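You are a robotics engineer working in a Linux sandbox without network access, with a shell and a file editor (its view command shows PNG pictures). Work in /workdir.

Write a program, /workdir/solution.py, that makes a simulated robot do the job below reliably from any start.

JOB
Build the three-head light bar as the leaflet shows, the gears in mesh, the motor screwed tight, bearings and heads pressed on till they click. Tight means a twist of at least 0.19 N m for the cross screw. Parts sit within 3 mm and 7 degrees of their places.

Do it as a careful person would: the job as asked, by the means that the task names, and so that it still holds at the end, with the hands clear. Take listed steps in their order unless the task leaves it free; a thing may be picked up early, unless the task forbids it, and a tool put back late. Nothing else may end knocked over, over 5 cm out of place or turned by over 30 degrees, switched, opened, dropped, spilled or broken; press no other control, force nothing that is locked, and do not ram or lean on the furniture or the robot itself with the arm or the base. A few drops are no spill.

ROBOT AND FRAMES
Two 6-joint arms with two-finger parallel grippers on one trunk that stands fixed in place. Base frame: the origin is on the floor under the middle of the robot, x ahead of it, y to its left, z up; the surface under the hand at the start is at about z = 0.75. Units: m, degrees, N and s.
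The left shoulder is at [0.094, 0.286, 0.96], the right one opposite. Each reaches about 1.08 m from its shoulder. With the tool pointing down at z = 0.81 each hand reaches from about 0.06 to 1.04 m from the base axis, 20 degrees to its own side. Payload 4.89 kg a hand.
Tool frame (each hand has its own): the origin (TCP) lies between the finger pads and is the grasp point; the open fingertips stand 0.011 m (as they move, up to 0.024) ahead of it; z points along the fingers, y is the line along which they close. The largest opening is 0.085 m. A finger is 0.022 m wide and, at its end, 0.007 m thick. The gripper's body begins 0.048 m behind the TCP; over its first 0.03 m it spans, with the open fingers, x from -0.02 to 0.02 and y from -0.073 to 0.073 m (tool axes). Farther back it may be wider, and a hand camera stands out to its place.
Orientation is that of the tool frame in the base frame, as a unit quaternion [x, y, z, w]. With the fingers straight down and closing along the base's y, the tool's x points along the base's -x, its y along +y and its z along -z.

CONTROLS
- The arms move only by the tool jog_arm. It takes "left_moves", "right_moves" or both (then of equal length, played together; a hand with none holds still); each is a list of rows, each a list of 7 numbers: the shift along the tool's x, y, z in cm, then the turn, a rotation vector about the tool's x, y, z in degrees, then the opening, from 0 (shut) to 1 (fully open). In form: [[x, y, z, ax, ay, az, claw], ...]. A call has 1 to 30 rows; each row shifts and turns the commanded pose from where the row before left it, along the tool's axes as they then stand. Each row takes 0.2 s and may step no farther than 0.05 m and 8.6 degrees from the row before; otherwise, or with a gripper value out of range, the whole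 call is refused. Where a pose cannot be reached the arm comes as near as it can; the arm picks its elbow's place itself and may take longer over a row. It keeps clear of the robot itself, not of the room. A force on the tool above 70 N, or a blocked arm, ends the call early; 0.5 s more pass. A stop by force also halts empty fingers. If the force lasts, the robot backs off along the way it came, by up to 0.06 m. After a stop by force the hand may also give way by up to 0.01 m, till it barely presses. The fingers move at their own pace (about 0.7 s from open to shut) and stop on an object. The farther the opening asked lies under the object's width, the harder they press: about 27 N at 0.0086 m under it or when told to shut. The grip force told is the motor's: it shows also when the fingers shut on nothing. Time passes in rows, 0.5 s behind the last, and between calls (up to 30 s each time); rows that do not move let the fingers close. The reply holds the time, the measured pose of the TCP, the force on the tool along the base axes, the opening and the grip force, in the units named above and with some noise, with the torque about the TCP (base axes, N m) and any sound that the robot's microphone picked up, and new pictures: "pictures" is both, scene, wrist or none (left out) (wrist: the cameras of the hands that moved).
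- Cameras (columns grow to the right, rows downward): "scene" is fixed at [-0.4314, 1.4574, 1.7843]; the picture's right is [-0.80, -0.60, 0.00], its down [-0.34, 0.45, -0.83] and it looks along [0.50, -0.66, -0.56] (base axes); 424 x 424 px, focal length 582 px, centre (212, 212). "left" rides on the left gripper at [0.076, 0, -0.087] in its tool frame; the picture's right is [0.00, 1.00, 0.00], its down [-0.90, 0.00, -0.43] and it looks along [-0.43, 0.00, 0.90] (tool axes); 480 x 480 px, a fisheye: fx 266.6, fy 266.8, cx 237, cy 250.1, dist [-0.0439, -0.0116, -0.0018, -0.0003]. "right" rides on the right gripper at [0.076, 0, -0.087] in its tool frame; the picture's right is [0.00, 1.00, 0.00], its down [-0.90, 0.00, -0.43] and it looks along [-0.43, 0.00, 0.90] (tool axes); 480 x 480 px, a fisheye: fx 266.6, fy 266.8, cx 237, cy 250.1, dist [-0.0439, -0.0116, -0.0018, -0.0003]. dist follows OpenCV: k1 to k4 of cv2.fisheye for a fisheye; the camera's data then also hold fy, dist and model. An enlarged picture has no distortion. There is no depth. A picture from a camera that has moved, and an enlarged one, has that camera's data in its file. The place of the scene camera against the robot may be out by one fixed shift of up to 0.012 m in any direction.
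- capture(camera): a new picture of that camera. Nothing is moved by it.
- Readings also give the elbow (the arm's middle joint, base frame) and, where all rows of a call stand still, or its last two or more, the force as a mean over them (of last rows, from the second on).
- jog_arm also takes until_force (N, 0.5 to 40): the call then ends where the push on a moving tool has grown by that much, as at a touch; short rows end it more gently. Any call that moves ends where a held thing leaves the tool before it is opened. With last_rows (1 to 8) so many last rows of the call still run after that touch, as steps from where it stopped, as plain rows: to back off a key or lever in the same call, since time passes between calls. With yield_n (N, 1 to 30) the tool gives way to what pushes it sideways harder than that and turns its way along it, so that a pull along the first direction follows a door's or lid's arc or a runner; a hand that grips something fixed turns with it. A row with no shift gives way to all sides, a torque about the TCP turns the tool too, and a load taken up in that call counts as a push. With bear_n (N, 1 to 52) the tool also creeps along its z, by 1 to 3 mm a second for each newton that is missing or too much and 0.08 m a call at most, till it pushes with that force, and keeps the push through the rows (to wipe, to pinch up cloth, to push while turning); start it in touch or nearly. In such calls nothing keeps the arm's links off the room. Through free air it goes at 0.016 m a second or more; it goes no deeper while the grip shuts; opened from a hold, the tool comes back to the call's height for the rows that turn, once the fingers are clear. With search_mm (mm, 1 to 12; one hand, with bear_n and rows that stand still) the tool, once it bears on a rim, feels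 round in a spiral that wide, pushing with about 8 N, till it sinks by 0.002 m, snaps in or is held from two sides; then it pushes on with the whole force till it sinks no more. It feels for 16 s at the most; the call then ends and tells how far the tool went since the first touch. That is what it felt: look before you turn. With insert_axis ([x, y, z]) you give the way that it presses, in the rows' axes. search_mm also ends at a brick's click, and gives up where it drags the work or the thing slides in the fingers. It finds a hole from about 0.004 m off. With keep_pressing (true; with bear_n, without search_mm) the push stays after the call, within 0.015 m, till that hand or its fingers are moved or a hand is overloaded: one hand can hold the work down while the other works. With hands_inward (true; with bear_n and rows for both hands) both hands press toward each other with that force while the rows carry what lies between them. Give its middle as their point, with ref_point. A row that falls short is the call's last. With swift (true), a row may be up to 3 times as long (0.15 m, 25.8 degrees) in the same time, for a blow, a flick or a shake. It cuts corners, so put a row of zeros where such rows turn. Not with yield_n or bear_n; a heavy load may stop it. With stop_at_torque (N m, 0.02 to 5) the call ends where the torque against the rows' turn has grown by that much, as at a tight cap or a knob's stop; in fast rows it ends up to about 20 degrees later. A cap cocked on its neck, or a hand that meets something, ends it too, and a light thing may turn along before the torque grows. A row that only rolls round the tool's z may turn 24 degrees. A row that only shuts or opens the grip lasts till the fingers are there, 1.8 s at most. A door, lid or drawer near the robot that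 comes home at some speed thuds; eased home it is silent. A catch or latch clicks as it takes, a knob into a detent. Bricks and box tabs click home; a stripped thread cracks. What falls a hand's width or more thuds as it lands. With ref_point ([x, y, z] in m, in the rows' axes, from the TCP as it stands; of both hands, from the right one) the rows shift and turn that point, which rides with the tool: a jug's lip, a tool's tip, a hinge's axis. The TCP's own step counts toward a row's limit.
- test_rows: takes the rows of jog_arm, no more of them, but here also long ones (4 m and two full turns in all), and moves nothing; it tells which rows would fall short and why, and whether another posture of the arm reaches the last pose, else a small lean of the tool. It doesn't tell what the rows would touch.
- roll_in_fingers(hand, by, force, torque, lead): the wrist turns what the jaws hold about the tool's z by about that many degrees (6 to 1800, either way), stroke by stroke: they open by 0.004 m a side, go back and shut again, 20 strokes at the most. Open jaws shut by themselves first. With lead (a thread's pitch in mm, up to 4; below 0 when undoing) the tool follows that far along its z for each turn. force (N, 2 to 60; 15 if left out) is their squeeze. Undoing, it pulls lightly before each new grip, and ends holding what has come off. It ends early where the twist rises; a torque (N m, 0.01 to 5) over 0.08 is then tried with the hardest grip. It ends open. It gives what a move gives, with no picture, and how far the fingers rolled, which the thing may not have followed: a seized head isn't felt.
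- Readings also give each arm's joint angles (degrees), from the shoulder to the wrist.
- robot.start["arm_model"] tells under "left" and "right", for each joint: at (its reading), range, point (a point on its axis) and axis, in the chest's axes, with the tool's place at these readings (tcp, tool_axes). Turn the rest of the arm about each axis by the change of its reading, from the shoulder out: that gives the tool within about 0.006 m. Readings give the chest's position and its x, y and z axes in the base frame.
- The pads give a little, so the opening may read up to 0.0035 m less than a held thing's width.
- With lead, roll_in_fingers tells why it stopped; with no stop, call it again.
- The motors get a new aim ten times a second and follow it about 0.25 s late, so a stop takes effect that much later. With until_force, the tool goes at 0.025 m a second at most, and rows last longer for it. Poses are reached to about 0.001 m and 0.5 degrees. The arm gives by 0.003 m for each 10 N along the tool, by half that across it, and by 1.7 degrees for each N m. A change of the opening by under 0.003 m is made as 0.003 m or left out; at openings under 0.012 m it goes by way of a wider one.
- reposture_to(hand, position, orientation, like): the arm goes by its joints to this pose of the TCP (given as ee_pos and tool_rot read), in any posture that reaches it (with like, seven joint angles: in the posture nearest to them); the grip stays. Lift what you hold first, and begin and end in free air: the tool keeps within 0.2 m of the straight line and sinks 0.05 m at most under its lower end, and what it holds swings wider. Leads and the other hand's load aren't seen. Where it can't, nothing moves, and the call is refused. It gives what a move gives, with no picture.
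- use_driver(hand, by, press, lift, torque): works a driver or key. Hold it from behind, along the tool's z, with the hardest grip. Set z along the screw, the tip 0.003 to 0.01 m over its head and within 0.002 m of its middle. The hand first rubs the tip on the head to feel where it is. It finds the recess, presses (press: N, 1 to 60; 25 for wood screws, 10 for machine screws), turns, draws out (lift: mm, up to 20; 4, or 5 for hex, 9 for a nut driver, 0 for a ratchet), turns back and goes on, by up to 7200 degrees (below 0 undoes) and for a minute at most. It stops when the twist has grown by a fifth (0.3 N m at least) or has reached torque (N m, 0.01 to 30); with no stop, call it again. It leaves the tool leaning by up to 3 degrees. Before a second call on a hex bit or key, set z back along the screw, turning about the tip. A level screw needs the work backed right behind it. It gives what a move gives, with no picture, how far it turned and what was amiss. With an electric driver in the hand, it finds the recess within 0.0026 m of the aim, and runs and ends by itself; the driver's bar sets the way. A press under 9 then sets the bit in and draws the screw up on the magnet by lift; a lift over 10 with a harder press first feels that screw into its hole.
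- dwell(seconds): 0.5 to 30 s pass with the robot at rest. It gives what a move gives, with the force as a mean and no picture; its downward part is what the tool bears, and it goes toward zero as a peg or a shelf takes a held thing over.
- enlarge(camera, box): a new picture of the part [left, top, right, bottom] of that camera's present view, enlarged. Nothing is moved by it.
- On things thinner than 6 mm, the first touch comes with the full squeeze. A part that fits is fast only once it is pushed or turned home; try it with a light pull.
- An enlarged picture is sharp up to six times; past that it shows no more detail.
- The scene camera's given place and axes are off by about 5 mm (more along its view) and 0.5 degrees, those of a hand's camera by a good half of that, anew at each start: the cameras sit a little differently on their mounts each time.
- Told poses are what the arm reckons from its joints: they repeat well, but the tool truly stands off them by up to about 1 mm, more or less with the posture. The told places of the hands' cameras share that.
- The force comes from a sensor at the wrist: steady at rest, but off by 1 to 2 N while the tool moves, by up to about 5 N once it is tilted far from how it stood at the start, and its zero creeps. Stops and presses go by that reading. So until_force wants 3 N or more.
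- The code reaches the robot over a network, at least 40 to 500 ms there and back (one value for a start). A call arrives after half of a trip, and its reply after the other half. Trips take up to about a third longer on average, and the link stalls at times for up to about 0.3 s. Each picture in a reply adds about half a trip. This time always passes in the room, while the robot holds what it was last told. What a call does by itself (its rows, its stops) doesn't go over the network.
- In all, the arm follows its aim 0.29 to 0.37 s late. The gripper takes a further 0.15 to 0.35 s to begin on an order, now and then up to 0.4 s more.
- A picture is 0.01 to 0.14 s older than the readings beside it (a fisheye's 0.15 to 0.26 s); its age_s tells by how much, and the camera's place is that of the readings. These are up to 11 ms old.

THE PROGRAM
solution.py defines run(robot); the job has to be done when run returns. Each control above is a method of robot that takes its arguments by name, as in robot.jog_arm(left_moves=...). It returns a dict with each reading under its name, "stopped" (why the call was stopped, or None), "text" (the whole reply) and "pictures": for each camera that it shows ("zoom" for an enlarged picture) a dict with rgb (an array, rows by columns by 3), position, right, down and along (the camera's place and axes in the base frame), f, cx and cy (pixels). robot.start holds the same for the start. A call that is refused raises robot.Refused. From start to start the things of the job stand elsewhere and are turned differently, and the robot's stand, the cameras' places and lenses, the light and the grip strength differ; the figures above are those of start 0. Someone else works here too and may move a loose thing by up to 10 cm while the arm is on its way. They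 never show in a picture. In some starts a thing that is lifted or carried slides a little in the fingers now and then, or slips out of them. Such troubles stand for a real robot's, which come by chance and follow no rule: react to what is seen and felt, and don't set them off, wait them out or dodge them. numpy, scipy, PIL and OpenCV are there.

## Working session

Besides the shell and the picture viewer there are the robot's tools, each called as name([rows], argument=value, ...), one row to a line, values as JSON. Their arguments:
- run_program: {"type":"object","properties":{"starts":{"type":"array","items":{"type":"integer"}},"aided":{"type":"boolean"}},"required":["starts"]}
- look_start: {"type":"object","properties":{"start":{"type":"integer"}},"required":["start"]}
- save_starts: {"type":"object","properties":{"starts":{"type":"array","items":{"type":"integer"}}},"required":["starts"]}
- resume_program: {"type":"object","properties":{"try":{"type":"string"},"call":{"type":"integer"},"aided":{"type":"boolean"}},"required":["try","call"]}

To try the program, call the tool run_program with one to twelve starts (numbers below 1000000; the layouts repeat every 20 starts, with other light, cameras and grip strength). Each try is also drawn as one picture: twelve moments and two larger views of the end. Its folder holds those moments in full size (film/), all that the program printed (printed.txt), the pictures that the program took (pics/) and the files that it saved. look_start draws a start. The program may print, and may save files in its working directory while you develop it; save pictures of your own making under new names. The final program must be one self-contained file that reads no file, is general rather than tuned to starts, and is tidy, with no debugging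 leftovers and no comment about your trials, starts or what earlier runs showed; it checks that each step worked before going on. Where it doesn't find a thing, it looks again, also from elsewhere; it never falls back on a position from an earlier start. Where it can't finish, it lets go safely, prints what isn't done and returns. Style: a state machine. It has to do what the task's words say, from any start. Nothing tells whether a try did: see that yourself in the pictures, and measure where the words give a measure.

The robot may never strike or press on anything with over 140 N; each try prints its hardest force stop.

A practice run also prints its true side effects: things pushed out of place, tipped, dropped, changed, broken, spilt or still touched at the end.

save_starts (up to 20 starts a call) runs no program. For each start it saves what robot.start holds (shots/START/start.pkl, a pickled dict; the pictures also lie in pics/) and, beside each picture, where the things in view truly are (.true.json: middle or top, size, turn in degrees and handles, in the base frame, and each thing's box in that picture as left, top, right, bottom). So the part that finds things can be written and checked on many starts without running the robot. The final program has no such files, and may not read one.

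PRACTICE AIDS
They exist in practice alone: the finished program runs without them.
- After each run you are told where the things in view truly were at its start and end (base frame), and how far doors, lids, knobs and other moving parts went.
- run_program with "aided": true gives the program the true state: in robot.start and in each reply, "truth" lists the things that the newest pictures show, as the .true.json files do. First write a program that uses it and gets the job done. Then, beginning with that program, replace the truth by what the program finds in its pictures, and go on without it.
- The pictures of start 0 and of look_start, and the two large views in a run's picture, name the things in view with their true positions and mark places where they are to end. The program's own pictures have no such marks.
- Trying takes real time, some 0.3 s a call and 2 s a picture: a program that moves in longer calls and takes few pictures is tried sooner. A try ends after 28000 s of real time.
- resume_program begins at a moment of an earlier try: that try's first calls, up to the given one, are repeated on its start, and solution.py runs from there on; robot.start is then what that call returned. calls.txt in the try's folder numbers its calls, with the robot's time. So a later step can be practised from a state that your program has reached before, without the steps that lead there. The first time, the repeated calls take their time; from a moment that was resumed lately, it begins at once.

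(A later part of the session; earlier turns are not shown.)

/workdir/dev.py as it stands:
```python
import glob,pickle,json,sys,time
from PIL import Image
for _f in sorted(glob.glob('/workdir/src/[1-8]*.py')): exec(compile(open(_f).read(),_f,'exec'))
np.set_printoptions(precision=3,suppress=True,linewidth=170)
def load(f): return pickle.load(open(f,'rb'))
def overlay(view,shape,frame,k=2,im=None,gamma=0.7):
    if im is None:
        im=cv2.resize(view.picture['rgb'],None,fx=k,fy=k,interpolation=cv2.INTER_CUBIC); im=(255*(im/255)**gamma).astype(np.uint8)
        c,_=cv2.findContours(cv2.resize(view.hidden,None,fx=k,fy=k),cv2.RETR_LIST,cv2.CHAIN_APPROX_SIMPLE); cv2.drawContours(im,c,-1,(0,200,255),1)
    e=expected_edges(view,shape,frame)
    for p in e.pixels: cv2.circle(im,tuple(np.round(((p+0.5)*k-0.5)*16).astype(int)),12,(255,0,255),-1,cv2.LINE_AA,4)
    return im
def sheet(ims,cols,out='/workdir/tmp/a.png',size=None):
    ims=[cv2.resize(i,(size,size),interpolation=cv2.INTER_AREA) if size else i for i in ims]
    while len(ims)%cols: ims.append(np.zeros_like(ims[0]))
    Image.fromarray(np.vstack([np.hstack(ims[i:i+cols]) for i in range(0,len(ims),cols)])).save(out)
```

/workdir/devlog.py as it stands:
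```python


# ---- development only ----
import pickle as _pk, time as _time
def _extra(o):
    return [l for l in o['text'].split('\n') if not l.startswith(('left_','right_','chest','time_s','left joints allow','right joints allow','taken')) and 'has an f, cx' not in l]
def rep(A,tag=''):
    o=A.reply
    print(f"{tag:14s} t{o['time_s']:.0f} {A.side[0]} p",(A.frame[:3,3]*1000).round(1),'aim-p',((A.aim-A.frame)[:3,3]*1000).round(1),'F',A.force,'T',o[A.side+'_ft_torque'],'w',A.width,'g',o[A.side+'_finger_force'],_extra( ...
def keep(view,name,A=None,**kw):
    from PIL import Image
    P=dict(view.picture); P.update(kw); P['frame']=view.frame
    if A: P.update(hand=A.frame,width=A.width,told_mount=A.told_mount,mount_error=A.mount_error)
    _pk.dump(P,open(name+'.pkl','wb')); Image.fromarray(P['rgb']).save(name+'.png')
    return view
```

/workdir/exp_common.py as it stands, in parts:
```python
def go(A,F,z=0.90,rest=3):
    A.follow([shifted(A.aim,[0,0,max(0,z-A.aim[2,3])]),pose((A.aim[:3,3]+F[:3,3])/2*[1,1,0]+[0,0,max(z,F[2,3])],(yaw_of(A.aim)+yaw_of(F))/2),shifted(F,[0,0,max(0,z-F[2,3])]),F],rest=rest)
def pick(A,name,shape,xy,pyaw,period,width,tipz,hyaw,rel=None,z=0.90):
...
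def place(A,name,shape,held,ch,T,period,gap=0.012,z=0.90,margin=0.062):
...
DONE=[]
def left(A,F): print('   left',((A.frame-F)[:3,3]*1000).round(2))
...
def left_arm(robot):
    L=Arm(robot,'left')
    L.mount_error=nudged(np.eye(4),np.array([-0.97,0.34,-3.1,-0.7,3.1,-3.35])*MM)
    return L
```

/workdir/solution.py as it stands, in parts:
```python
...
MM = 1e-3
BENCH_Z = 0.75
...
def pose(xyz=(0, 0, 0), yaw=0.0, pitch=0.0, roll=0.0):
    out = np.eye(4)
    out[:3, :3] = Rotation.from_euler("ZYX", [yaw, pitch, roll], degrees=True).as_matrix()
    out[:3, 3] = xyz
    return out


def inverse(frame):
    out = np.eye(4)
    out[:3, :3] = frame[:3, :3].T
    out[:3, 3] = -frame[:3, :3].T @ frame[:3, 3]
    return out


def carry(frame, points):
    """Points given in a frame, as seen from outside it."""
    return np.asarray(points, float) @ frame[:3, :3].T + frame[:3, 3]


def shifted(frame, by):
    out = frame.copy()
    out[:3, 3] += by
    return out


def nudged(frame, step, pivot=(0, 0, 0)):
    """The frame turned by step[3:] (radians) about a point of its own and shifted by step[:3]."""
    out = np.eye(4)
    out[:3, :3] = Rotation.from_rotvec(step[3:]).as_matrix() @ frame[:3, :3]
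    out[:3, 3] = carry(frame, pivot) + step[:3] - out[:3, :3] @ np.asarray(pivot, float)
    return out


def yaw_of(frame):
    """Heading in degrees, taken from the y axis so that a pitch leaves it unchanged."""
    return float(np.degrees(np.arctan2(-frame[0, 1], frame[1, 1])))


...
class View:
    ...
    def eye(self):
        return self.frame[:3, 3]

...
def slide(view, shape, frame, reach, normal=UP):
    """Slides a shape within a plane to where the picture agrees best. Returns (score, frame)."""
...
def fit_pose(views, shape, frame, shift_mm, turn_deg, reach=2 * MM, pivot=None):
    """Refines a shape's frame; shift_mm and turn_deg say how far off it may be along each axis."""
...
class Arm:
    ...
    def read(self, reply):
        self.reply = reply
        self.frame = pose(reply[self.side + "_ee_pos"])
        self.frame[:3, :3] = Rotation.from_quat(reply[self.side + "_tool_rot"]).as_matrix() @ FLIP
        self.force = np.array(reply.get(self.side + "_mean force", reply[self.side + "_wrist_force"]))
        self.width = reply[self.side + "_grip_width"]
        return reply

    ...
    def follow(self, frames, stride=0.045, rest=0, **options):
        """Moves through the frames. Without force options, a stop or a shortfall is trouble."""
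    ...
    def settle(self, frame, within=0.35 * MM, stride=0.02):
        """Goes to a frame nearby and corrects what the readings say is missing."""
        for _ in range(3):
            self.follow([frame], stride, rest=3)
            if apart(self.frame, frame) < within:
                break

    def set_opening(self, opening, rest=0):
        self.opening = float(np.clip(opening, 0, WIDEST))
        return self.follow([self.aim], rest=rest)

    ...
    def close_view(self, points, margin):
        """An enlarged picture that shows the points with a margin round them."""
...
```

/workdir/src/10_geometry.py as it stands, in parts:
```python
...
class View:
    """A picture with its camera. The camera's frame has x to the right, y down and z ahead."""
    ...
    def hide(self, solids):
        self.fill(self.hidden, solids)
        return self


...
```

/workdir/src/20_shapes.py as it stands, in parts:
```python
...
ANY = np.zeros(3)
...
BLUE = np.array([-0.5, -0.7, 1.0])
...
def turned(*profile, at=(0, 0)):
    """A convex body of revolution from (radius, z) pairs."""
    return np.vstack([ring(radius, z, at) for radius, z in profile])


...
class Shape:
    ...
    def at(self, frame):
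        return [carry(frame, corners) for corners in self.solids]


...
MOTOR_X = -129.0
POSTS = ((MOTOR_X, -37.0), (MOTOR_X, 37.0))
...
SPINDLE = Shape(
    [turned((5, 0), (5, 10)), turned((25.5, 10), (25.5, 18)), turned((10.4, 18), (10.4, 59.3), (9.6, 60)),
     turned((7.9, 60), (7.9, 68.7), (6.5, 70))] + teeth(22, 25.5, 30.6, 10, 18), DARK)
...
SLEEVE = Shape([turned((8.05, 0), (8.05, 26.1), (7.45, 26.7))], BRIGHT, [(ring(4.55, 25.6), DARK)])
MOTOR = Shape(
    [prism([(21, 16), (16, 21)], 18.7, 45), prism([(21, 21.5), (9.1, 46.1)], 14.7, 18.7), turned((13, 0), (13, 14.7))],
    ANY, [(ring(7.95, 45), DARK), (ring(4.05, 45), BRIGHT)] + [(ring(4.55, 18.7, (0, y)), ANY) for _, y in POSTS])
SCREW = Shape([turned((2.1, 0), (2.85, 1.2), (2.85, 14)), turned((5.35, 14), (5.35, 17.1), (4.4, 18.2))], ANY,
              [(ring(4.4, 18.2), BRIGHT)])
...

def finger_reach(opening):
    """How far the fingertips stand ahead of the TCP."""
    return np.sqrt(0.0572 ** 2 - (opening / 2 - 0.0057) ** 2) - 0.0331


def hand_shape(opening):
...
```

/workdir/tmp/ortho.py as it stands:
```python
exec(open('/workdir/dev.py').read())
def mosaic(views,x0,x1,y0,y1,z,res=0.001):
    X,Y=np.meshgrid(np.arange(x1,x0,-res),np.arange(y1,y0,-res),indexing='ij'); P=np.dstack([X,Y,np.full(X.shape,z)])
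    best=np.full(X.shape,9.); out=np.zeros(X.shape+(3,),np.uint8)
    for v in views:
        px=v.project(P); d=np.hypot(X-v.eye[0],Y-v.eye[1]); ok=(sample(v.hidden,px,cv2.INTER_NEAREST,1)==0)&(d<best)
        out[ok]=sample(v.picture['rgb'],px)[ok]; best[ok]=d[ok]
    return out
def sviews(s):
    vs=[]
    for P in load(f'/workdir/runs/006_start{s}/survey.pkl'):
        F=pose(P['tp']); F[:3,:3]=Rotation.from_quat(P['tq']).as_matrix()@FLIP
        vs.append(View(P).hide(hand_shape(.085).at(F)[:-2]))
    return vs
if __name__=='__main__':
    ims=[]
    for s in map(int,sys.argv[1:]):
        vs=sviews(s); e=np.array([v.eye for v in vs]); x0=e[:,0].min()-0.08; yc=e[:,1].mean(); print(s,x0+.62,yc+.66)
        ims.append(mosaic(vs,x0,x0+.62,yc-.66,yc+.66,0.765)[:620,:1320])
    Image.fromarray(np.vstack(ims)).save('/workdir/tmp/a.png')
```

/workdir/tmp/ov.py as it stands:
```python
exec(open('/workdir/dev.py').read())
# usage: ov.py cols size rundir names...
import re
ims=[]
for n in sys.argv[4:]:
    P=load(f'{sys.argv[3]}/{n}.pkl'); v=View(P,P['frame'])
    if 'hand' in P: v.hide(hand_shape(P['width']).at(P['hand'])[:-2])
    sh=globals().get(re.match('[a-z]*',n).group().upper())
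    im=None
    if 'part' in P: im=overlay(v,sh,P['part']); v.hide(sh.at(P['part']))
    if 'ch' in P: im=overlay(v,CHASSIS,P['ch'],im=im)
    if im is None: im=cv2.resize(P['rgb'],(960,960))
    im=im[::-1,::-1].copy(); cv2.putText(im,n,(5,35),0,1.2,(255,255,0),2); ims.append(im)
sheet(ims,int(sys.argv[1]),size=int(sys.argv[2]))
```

View /workdir/tmp/a.png

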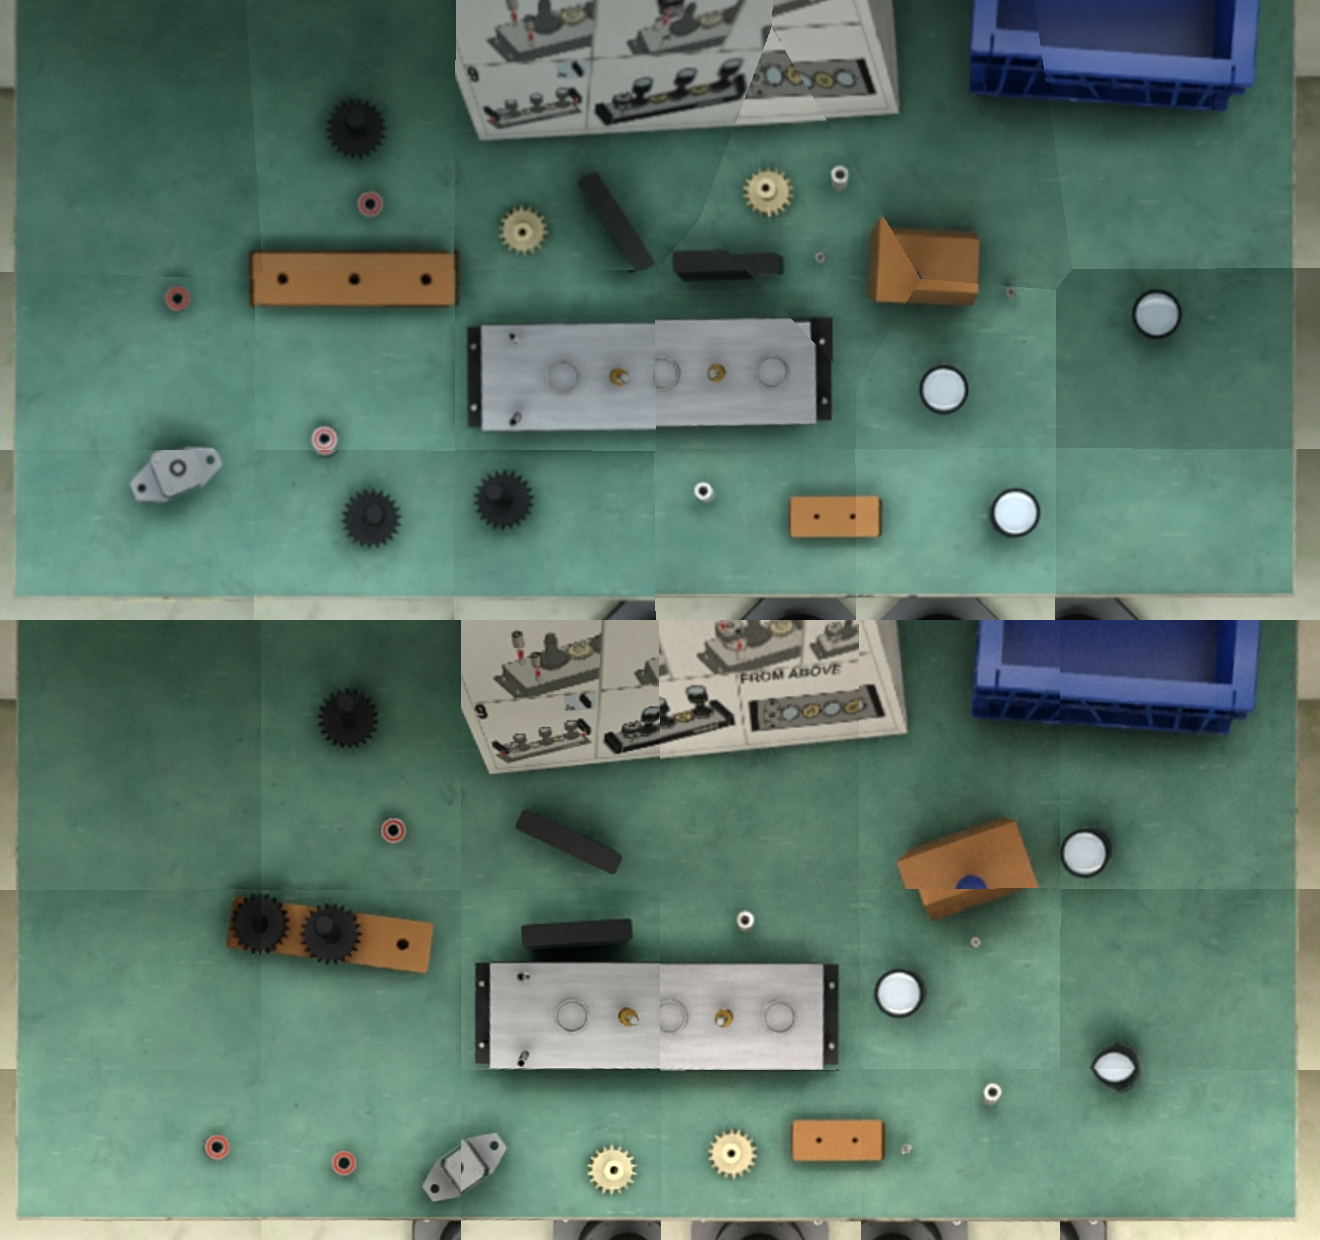

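```bash
cd /workdir && tail -3 runs/010_start0/calls.txt && python3 - <<'E'
s=open('src/20_shapes.py').read()
s=s.replace('''

def finger_reach''','''HANDLE = Shape([turned((9, 92), (12.2, 94.5), (12.2, 99), (11, 113)),
                turned((11, 113), (15, 140), (15, 181.5), (11.2, 194.5), (9.5, 196))], BLUE)


def finger_reach''',1)
open('src/20_shapes.py','w').write(s)
E
cat >> devlog.py <<'E'
def resume_fix(robot):
    S=robot.start
    print('resume keys',[k for k in S if not k.startswith(('left','right'))],list(S.get('pictures',{})))
    for side in ('left','right'):
        if side not in S.setdefault('pictures',{}): S['pictures'][side]=robot.capture(camera=side)['pictures'][side]
    if 'arm_model' not in S: Arm._take_model=lambda *a:None
E
cat > exp1.py <<'E'
def run(robot):
    resume_fix(robot)
    L=left_arm(robot); R=Arm(robot,'right'); R.mount_error=nudged(np.eye(4),np.array([0.13,0.9,-1.3,8.6,-2.6,-1.7])*MM)
    ch=pose([0.5640,0.2560,BENCH_Z],-89.25)
    DONE.extend([(MOTOR,pose([MOTOR_X*MM,0,0.045])),(SPINDLE,pose([-.085,0,0.035]))]+[(SLEEVE,pose([x*MM,y*MM,0.033])) for x,y in POSTS])
    for k,(xy,hy) in enumerate((([0.6805,0.0857],-90),([0.645,-0.1063],75))):
        n=f'screw{k}'; T=pose([POSTS[k][0]*MM,POSTS[k][1]*MM,0.0634],90)
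        held=pick(L,n,SCREW,xy,0,0,0.0107,0.0125,hy,z=1.03)
        held=pose(held[:3,3],0 if k==0 else 178)
        if k: L.follow([shifted(L.aim,[0,0,0.2]),pose([.6,.2,1.03],90),pose([.6,.38,1.0],170)]); T=pose(T[:3,3],-100); held=pose(held[:3,3],0)
        F,ch=place(L,n,SCREW,held,ch,T,0.0001,gap=0.012,z=0.93,margin=0.05)
        L.settle(shifted(F,[0,0,0.003])); rep(L,' above')
        keep(L.close_view(carry(ch@T,[0,0,.008]),0.015),n+'_above',L)
        L.follow([shifted(L.aim,[0,0,-0.015])],stride=0.001,until_force=3); rep(L,' push'); left(L,F)
        keep(L.close_view(carry(ch@T,[0,0,.008]),0.015),n+'_in',L)
        L.follow([L.aim],rest=3,bear_n=5); rep(L,' bear'); left(L,F)
        if k:
            L.follow([L.aim@pose(yaw=-25)],bear_n=5); rep(L,' turn'); left(L,F)
        L.follow([L.frame],rest=2); rep(L,' ease')
        L.set_opening(0.02,rest=2); rep(L,' open')
        L.follow([shifted(L.aim,[0,0,0.03])],stride=0.02,rest=3)
        keep(L.close_view(carry(ch@T,[0,0,.008]),0.015),n+'_done',L)
    D=pose([.668,-.023,.75]); L.opening=0.06; vs=[]
    for yaw in (-20,-110):
        go(L,pose([.668,-.023,0.99],yaw)@pose([-0.03,0,0]),1.0,rest=4)
        vs.append(L.close_view([[.668,-.023,.82],[.668,-.023,.95]],0.03))
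    D=slide(vs[0],HANDLE,D,0.012)[1]; f=fit_pose(vs,HANDLE,D,(5,5,5),(2,2,.01),reach=4*MM); D=f.frame
    print('driver',f.match,D[:3,3],D[:3,2])
    for k,v in enumerate(vs): keep(v,f'handle_look{k}',None,part=D)
    G=D@pose([0,0,0.168],-110-yaw_of(D))
    L.settle(G@pose([0,0,0.06])); L.opening=0.045; L.settle(G); L.set_opening(0,rest=2); rep(L,'driver grip')
    held=inverse(L.frame)@D
    L.follow([L.aim@pose([0,0,0.09])],stride=0.01,rest=2); rep(L,'driver up')
    L.follow([pose(L.aim[:3,3],-110)],rest=3)
    keep(L.close_view(carry(L.frame@held,[[0,0,0.0],[0,0,0.19]]),0.02),'handle_own0',L,part=L.frame@held)
    keep(L.close_view(carry(L.frame@held,[[0,0,0.0],[0,0,0.06]]),0.01),'handle_own1',L,part=L.frame@held)
    L.follow([pose([.55,.0,1.03],-110),pose([.5,.08,0.96],-90)],rest=3)
    keep(L.close_view(carry(L.frame@held,[[0,0,0.0],[0,0,0.06]]),0.01),'handle_own2',L,part=L.frame@held)
    R.follow([pose([.5,-.2,1.0],90),pose([.5,-.1,0.87],90,-55)],rest=4)
    for k,yaw in enumerate((-90,0)):
        L.follow([pose([.5,.08,0.96],yaw)],rest=3)
        keep(R.close_view(carry(L.frame@held,[[0,0,0.0],[0,0,0.2]]),0.02),f'handle_side{k}',None,part=L.frame@held,other=L.frame)
        keep(R.close_view(carry(L.frame@held,[0,0,0.02]),0.02),f'handle_tip{k}',None,part=L.frame@held,other=L.frame)
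    R.follow([pose([.5,-.25,1.0],90),pose([.45,-.4,1.0],0)])
    print('held',held.round(5).tolist())
    L.follow([pose([.5,.1,1.05],0)],rest=3)
E
cat src/[1-5]*.py devlog.py exp_common.py exp1.py > solution.py; python3 -c "import solution"
```

```text
202 355.3 s jog_arm
203 357.2 s jog_arm
204 357.4 s enlarge
```

resume_program(try="010_start0", call=203, aided=true)

```text
start 0: the program crashed; ended at 393 s after 22 calls; force stops 1, the hardest at 79 N; side effects: none; picture: runs/011_start0/film.png
truly, at the start (base frame, m): short bar chassis middle [0.563, 0.255, 0.783], turned -89.0 degrees; geared spindle middle [0.81, 0.548, 0.785], turned 124.0 degrees; geared spindle middle [0.439, 0.401, 0.785], turned 64.0 degrees; geared spindle middle [0.42, 0.533, 0.785], turned -135.0 degrees; idler gear middle [0.707, 0.381, 0.76], turned -46.0 degrees; motor sleeve middle [0.444, 0.2, 0.763], turned 49.0 degrees; end block middle [0.718, 0.29, 0.768], turned -57.0 degrees; idler gear middle [0.747, 0.138, 0.76], turned -29.0 degrees; motor sleeve middle [0.758, 0.065, 0.763], turned -44.0 degrees; end block middle [0.67, 0.175, 0.768], turned 2.0 degrees; drive motor middle [0.465, 0.729, 0.772], turned -157.0 degrees; ball bearing middle [0.498, 0.58, 0.756], turned -11.0 degrees; beam head middle [0.422, -0.107, 0.77], turned 120.0 degrees; ball bearing middle [0.735, 0.533, 0.756], turned -36.0 degrees; beam head middle [0.549, -0.04, 0.77], turned -2.0 degrees; ball bearing middle [0.642, 0.726, 0.756], turned -75.0 degrees
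truly, at the end (base frame, m): short bar chassis middle [0.563, 0.255, 0.783], turned -89.0 degrees; geared spindle middle [0.565, 0.134, 0.82], turned 124.0 degrees; geared spindle middle [0.562, 0.341, 0.82], turned 58.0 degrees; geared spindle middle [0.563, 0.237, 0.82], turned -138.0 degrees; idler gear middle [0.563, 0.29, 0.805], turned -129.0 degrees; motor sleeve middle [0.524, 0.384, 0.796], turned 49.0 degrees; end block middle [0.718, 0.29, 0.768], turned -57.0 degrees; idler gear middle [0.565, 0.186, 0.805], turned -109.0 degrees; motor sleeve middle [0.599, 0.385, 0.796], turned -23.0 degrees; end block middle [0.737, 0.161, 0.768], turned -7.0 degrees; drive motor middle [0.562, 0.385, 0.817], turned 91.0 degrees; beam head middle [0.422, -0.107, 0.77], turned 120.0 degrees; beam head middle [0.549, -0.04, 0.77], turned -2.0 degrees; beam head middle [0.619, -0.252, 0.77], turned -27.0 degrees; cross screw middle [0.644, -0.106, 0.759], turned 161.0 degrees; cross screw middle [0.524, 0.384, 0.815], turned 10.0 degrees
 t368 l p [678.9  83.5 786. ] aim-p [0. 0. 0.] F [0.64 0.06 0.4 ] T [-0.03, 0.1, 0.02] w 0.0108 g 26.9 
 hover         t374 l p [524.3 384.2 862.4] aim-p [0. 0. 0.] F [1.01 0.36 0.  ] T [0.0, 0.19, 0.0] w 0.0108 g 26.5 
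 free 0.86 [ -0.11   0.09 -35.53] [ 0.31 -0.45]
 held 0.86 [-1.000e-02  0.000e+00 -3.596e+01] [  0.1    0.09 -35.82] axis [ 0.26 -0.42] yaw -0.0 -0.0
 site 1.0 [-0.01  0.03  0.   -0.03  0.01  0.26]
 above         t378 l p [525.1 384.6 851.7] aim-p [0. 0. 0.] F [ 0.38 -0.08  0.22] T [0.04, 0.05, 0.0] w 0.0108 g 27.0 
 push          t382 l p [525.  384.5 842.3] aim-p [0. 0. 0.] F [-1.5 -1.7  0.4] T [0.05, 0.09, 0.03] w 0.0108 g 26.8 ["stopped in row 13 (left hand): the force on the tool changed by as much as was asked; the commanded pose now lies on the row's line, as far along as the tool got"]
   left [-0.21  0.06 -6.92]
 bear          t383 l p [524.9 384.4 842.2] aim-p [ 0.2  0.1 -1.3] F [-1.39 -0.73  4.23] T [0.02, 0.11, 0.0] w 0.0108 g 27.1 
   left [-0.31 -0.04 -7.02]
 ease          t385 l p [524.9 384.4 842.2] aim-p [ 0.1  0.1 -1. ] F [-0.51 -0.35  3.23] T [0.02, 0.05, 0.02] w 0.0108 g 27.1 
 open          t386 l p [524.8 384.3 841.4] aim-p [0. 0. 0.] F [0.24 0.09 0.93] T [-0.03, 0.06, 0.01] w 0.0196 g 0.1 
Traceback (most recent call last):
  File "solution.py", line 637, in run
    held=pick(L,n,SCREW,xy,0,0,0.0107,0.0125,hy,z=1.03)
  File "solution.py", line 570, in pick
    go(A,pose([*xy,BENCH_Z+shape.height+0.055],hyaw),z)
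    ~~^^^^^^^^^^^^^^^^^^^^^^^^^^^^^^^^^^^^^^^^^^^^^^^^^
  File "solution.py", line 565, in go
    A.follow([shifted(A.aim,[0,0,max(0,z-A.aim[2,3])]),pose((A.aim[:3,3]+F[:3,3])/2*[1,1,0]+[0,0,max(z,F[2,3])],(yaw_of(A.aim)+yaw_of(F))/2),shifted(F,[0,0,max(0,z-F[2,3])]),F],rest=rest)
    ~~~~~~~~^^^^^^^^^^^^^^^^^^^^^^^^^^^^^^^^^^^^^^^^^^^^^^^^^^^^^^^^^^^^^^^^^^^^^^^^^^^^^^^^^^^^^^^^^^^^^^^^^^^^^^^^^^^^^^^^^^^^^^^^^^^^^^^^^^^^^^^^^^^^^^^^^^^^^^^^^^^^^^^^^^^^^^^^^^^^^^^
  File "solution.py", line 493, in follow
    raise Trouble(f"the {self.side} arm stopped: {reply['stopped']}")
<run_path>.Trouble: the left arm stopped: stopped in row 21 (left hand): the force on the tool passed its limit at 79 N (the readings are from after the stop) (hand on the other arm); the commanded pose is now the measured one
```

```bash
cd /workdir
sed -i 's/^    ch=pose(\[0.5640,0.2560,BENCH_Z\],-89.25)/&; R.follow([pose([.4,-.55,1.05],0)],rest=2)/' exp1.py; cat src/[1-5]*.py devlog.py exp_common.py exp1.py > solution.py; head -3 runs/011_start0/printed.txt | cut -c1-300
```

```text
resume keys ['stopped', 'text', 'time_s', 'chest position', 'chest axes', 'truth', 'pictures', 'arm_model'] []
screw0 look 0.58 [678.6  83.5 750. ] 0.0
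 down          t366 l p [678.9  83.5 785.9] aim-p [0. 0. 0.] F [ 0.62 -0.28  0.2 ] T [0.01, 0.1, 0.03] w 0.0224 g 0.2 
```

resume_program(try="010_start0", call=203, aided=true)

```text
start 0: the program ran to its end; ended at 483 s after 72 calls; force stops 0; side effects: lb tools pz is still touched; picture: runs/012_start0/film.png
truly, at the start (base frame, m): short bar chassis middle [0.563, 0.255, 0.783], turned -89.0 degrees; geared spindle middle [0.81, 0.548, 0.785], turned 124.0 degrees; geared spindle middle [0.439, 0.401, 0.785], turned 64.0 degrees; geared spindle middle [0.42, 0.533, 0.785], turned -135.0 degrees; idler gear middle [0.707, 0.381, 0.76], turned -46.0 degrees; motor sleeve middle [0.444, 0.2, 0.763], turned 49.0 degrees; end block middle [0.718, 0.29, 0.768], turned -57.0 degrees; idler gear middle [0.747, 0.138, 0.76], turned -29.0 degrees; motor sleeve middle [0.758, 0.065, 0.763], turned -44.0 degrees; end block middle [0.67, 0.175, 0.768], turned 2.0 degrees; drive motor middle [0.465, 0.729, 0.772], turned -157.0 degrees; ball bearing middle [0.498, 0.58, 0.756], turned -11.0 degrees; beam head middle [0.422, -0.107, 0.77], turned 120.0 degrees; ball bearing middle [0.735, 0.533, 0.756], turned -36.0 degrees; beam head middle [0.549, -0.04, 0.77], turned -2.0 degrees; ball bearing middle [0.642, 0.726, 0.756], turned -75.0 degrees
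truly, at the end (base frame, m): short bar chassis middle [0.563, 0.255, 0.783], turned -89.0 degrees; geared spindle middle [0.565, 0.134, 0.82], turned 124.0 degrees; geared spindle middle [0.562, 0.34, 0.82], turned 58.0 degrees; geared spindle middle [0.564, 0.237, 0.82], turned -138.0 degrees; idler gear middle [0.563, 0.29, 0.805], turned -129.0 degrees; motor sleeve middle [0.524, 0.384, 0.796], turned 49.0 degrees; end block middle [0.718, 0.29, 0.768], turned -57.0 degrees; idler gear middle [0.565, 0.186, 0.805], turned -110.0 degrees; end block middle [0.737, 0.161, 0.768], turned -7.0 degrees; drive motor middle [0.562, 0.385, 0.817], turned 90.0 degrees; beam head middle [0.422, -0.107, 0.77], turned 120.0 degrees; beam head middle [0.549, -0.04, 0.77], turned -2.0 degrees; beam head middle [0.619, -0.252, 0.77], turned -27.0 degrees; cross screw middle [0.525, 0.384, 0.815], turned 7.0 degrees; cross screwdriver middle [0.5, 0.101, 0.982], turned 17.0 degrees; screw holder middle [0.42, 0.07, 0.758], turned -90.0 degrees

   left [-0.58  0.03 -6.89]
 bear          t391 l p [524.8 384.3 843.7] aim-p [ 0.4  0.4 -1.5] F [-2.74 -2.55  4.91] T [-0.1, 0.17, 0.01] w 0.0104 g 26.3 
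   left [-0.48  0.03 -6.89]
 ease          t393 l p [524.7 384.2 843.7] aim-p [0. 0. 0.] F [ 0.18 -0.27  0.55] T [-0.07, 0.1, 0.01] w 0.0104 g 26.9 
 open          t395 l p [524.7 384.2 843.7] aim-p [0. 0. 0.] F [0.58 0.25 0.47] T [-0.05, 0.11, 0.01] w 0.0204 g 0.0 
screw1 look 0.41 [ 643.6 -106.4  750. ] 0.0
 down          t409 l p [ 643.5 -105.9  787. ] aim-p [0. 0. 0.] F [ 0.48 -0.24  0.41] T [0.03, 0.07, 0.02] w 0.0224 g 0.2 
 grip          t411 l p [ 643.5 -106.   787.2] aim-p [0. 0. 0.] F [ 0.52 -0.29  0.85] T [0.05, 0.05, 0.02] w 0.0108 g 26.9 
 hover         t420 l p [596.8 385.5 863.3] aim-p [0. 0. 0.] F [0.76 0.15 0.17] T [0.01, 0.04, 0.01] w 0.0108 g 27.1 
 free 0.83 [  0.99  -0.83 -37.02] [-0.18  2.56]
 held 0.84 [ -0.19   0.   -37.21] [  0.95  -0.48 -37.02] axis [-0.07  1.44] yaw -0.0 -0.0
 site 1.0 [-1.32 -0.01  0.12 -0.    0.08  0.62]
 above         t422 l p [599.3 385.9 854.1] aim-p [0. 0. 0.] F [ 0.47 -0.14  0.33] T [0.07, 0.08, 0.02] w 0.0108 g 26.7 
 push          t426 l p [599.  385.9 843.4] aim-p [0. 0. 0.] F [ 0.7 -0.3  0.6] T [0.07, 0.06, 0.01] w 0.0108 g 26.7 ["stopped in row 13 (left hand): the force on the tool changed by as much as was asked; the commanded pose now lies on the row's line, as far along as the tool got"]
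   left [-0.29 -0.11 -7.19]
 bear          t428 l p [599.1 385.8 843.4] aim-p [ 0.3 -0.2 -1.4] F [-1.86  1.6   4.51] T [0.08, 0.14, 0.0] w 0.0104 g 26.8 
   left [-0.19 -0.21 -7.19]
 turn          t429 l p [599.1 385.8 843.4] aim-p [ 0.4 -0.3 -1.7] F [-2.6  1.9  5.8] T [0.14, 0.18, 0.03] w 0.0104 g 26.6 
   left [-0.19 -0.21 -7.19]
 ease          t431 l p [599.1 385.8 843.4] aim-p [0. 0. 0.] F [ 0.89 -0.17  0.68] T [0.03, 0.12, 0.0] w 0.0104 g 26.2 
 open          t432 l p [600.8 386.2 844. ] aim-p [-0.5 -0.1 -0.2] F [3.45 0.75 0.65] T [0.04, 0.06, 0.03] w 0.0192 g 0.1 
driver 0.577259475218659 [ 0.67041017 -0.01835952  0.75152472] [-1.26914173e-02 -1.52514050e-04  9.99919449e-01]
driver grip    t457 l p [668.  -18.1 919.1] aim-p [0. 0. 0.] F [ 0.35 -0.18  0.58] T [0.02, 0.02, 0.0] w 0.0304 g 27.0 
driver up      t460 l p [ 667.4  -17.7 1009.8] aim-p [0. 0. 0.] F [ 0.5  -0.25 -1.01] T [0.1, 0.06, 0.0] w 0.0304 g 27.0 
held [[-0.35053, -0.93653, 0.007, -0.00101], [0.93654, -0.35055, -0.00134, 0.00059], [0.00371, 0.00609, 0.99997, -0.16759], [0.0, 0.0, 0.0, 1.0]]
```

```bash
cd /workdir; python3 tmp/ov.py 4 420 runs/012_start0 screw1_look screw0_held screw0_in screw0_done screw1_held screw1_done handle_look0 handle_look1 handle_own0 handle_own1 handle_side0 handle_tip0
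```

```text
(no output)
```

View /workdir/tmp/a.png

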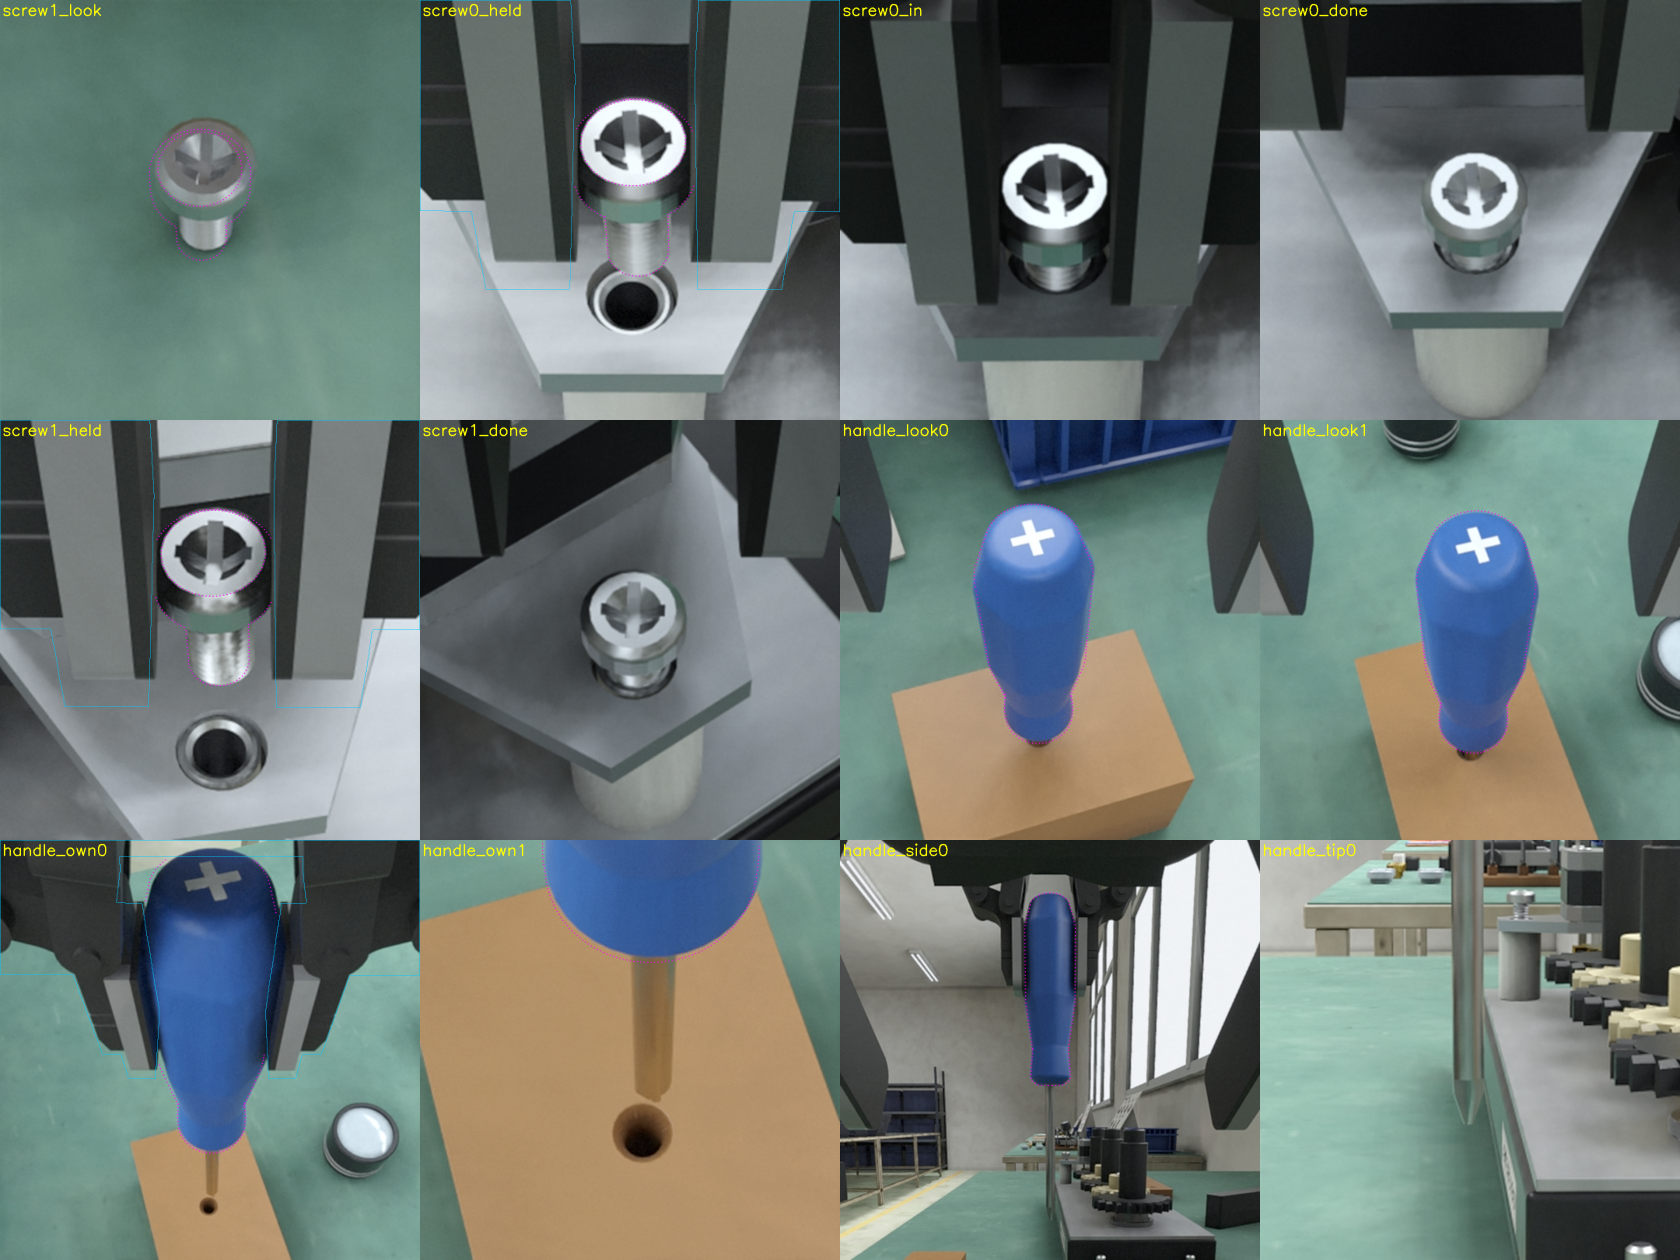

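```bash
cd /workdir && cat > tmp/t7.py <<'E'
exec(open('/workdir/dev.py').read())
R='runs/012_start0/'
ims=[]
def DR(z): return Shape([turned((0.6,z),(3,z+6),(3,92))],ANY)
for k in (0,1):
    P=load(R+f'handle_side{k}.pkl'); v=View(P,P['frame']).hide(hand_shape(.03).at(P['other']))
    f=fit_pose([v],HANDLE,P['part'],(3,3,3),(2,2,.01)); h=inverse(P['other'])@f.frame; print('side',f.match,h[:3,3]*1000,carry(h,[0,0,.168])*1000)
    P=load(R+f'handle_tip{k}.pkl'); v=View(P,P['frame'])
    g=fit_pose([v],DR(5),f.frame,(2,2,2),(.3,.3,.01)); print(' tip',g.match,(inverse(f.frame)@g.frame)[:3,3]*1000,(inverse(P['other'])@g.frame)[:3,3]*1000)
    ims.append(overlay(v,DR(5),g.frame)[::-1,::-1])
P=load(R+'handle_own0.pkl'); v=View(P,P['frame']).hide(hand_shape(.03).at(P['hand'])[:-2])
f=fit_pose([v],HANDLE,P['part'],(2,2,1),(2,2,.01)); h=inverse(P['hand'])@f.frame; print('own',f.match,h[:3,3]*1000,carry(h,[0,0,.168])*1000)
ims.append(overlay(v,HANDLE,f.frame)[::-1,::-1])
for k in (1,2):
    P=load(R+f'handle_own{k}.pkl'); v=View(P,P['frame'])
    ims.append(overlay(v,HANDLE,P['hand']@h,im=overlay(v,DR(5),P['hand']@h))[::-1,::-1])
sheet(ims,3,size=560)
E
python3 tmp/t7.py; tail -2 runs/012_start0/calls.txt
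```

```text
side 0.9487179487179487 [  -0.876    0.286 -167.476] [-0.195  0.048  0.522]
 tip 0.9578313253012049 [ 0.233  0.22  -0.122] [  -1.164    0.428 -167.597]
side 0.845360824742268 [  -0.015    0.446 -167.354] [-0.182 -0.22   0.645]
 tip 0.9397590361445783 [ 0.258  0.602 -0.367] [  -0.669    0.478 -167.721]
own 0.8686868686868687 [   0.968    0.861 -167.72 ] [ 0.022 -0.198  0.274]
274 481.0 s jog_arm
275 483.0 s jog_arm
```

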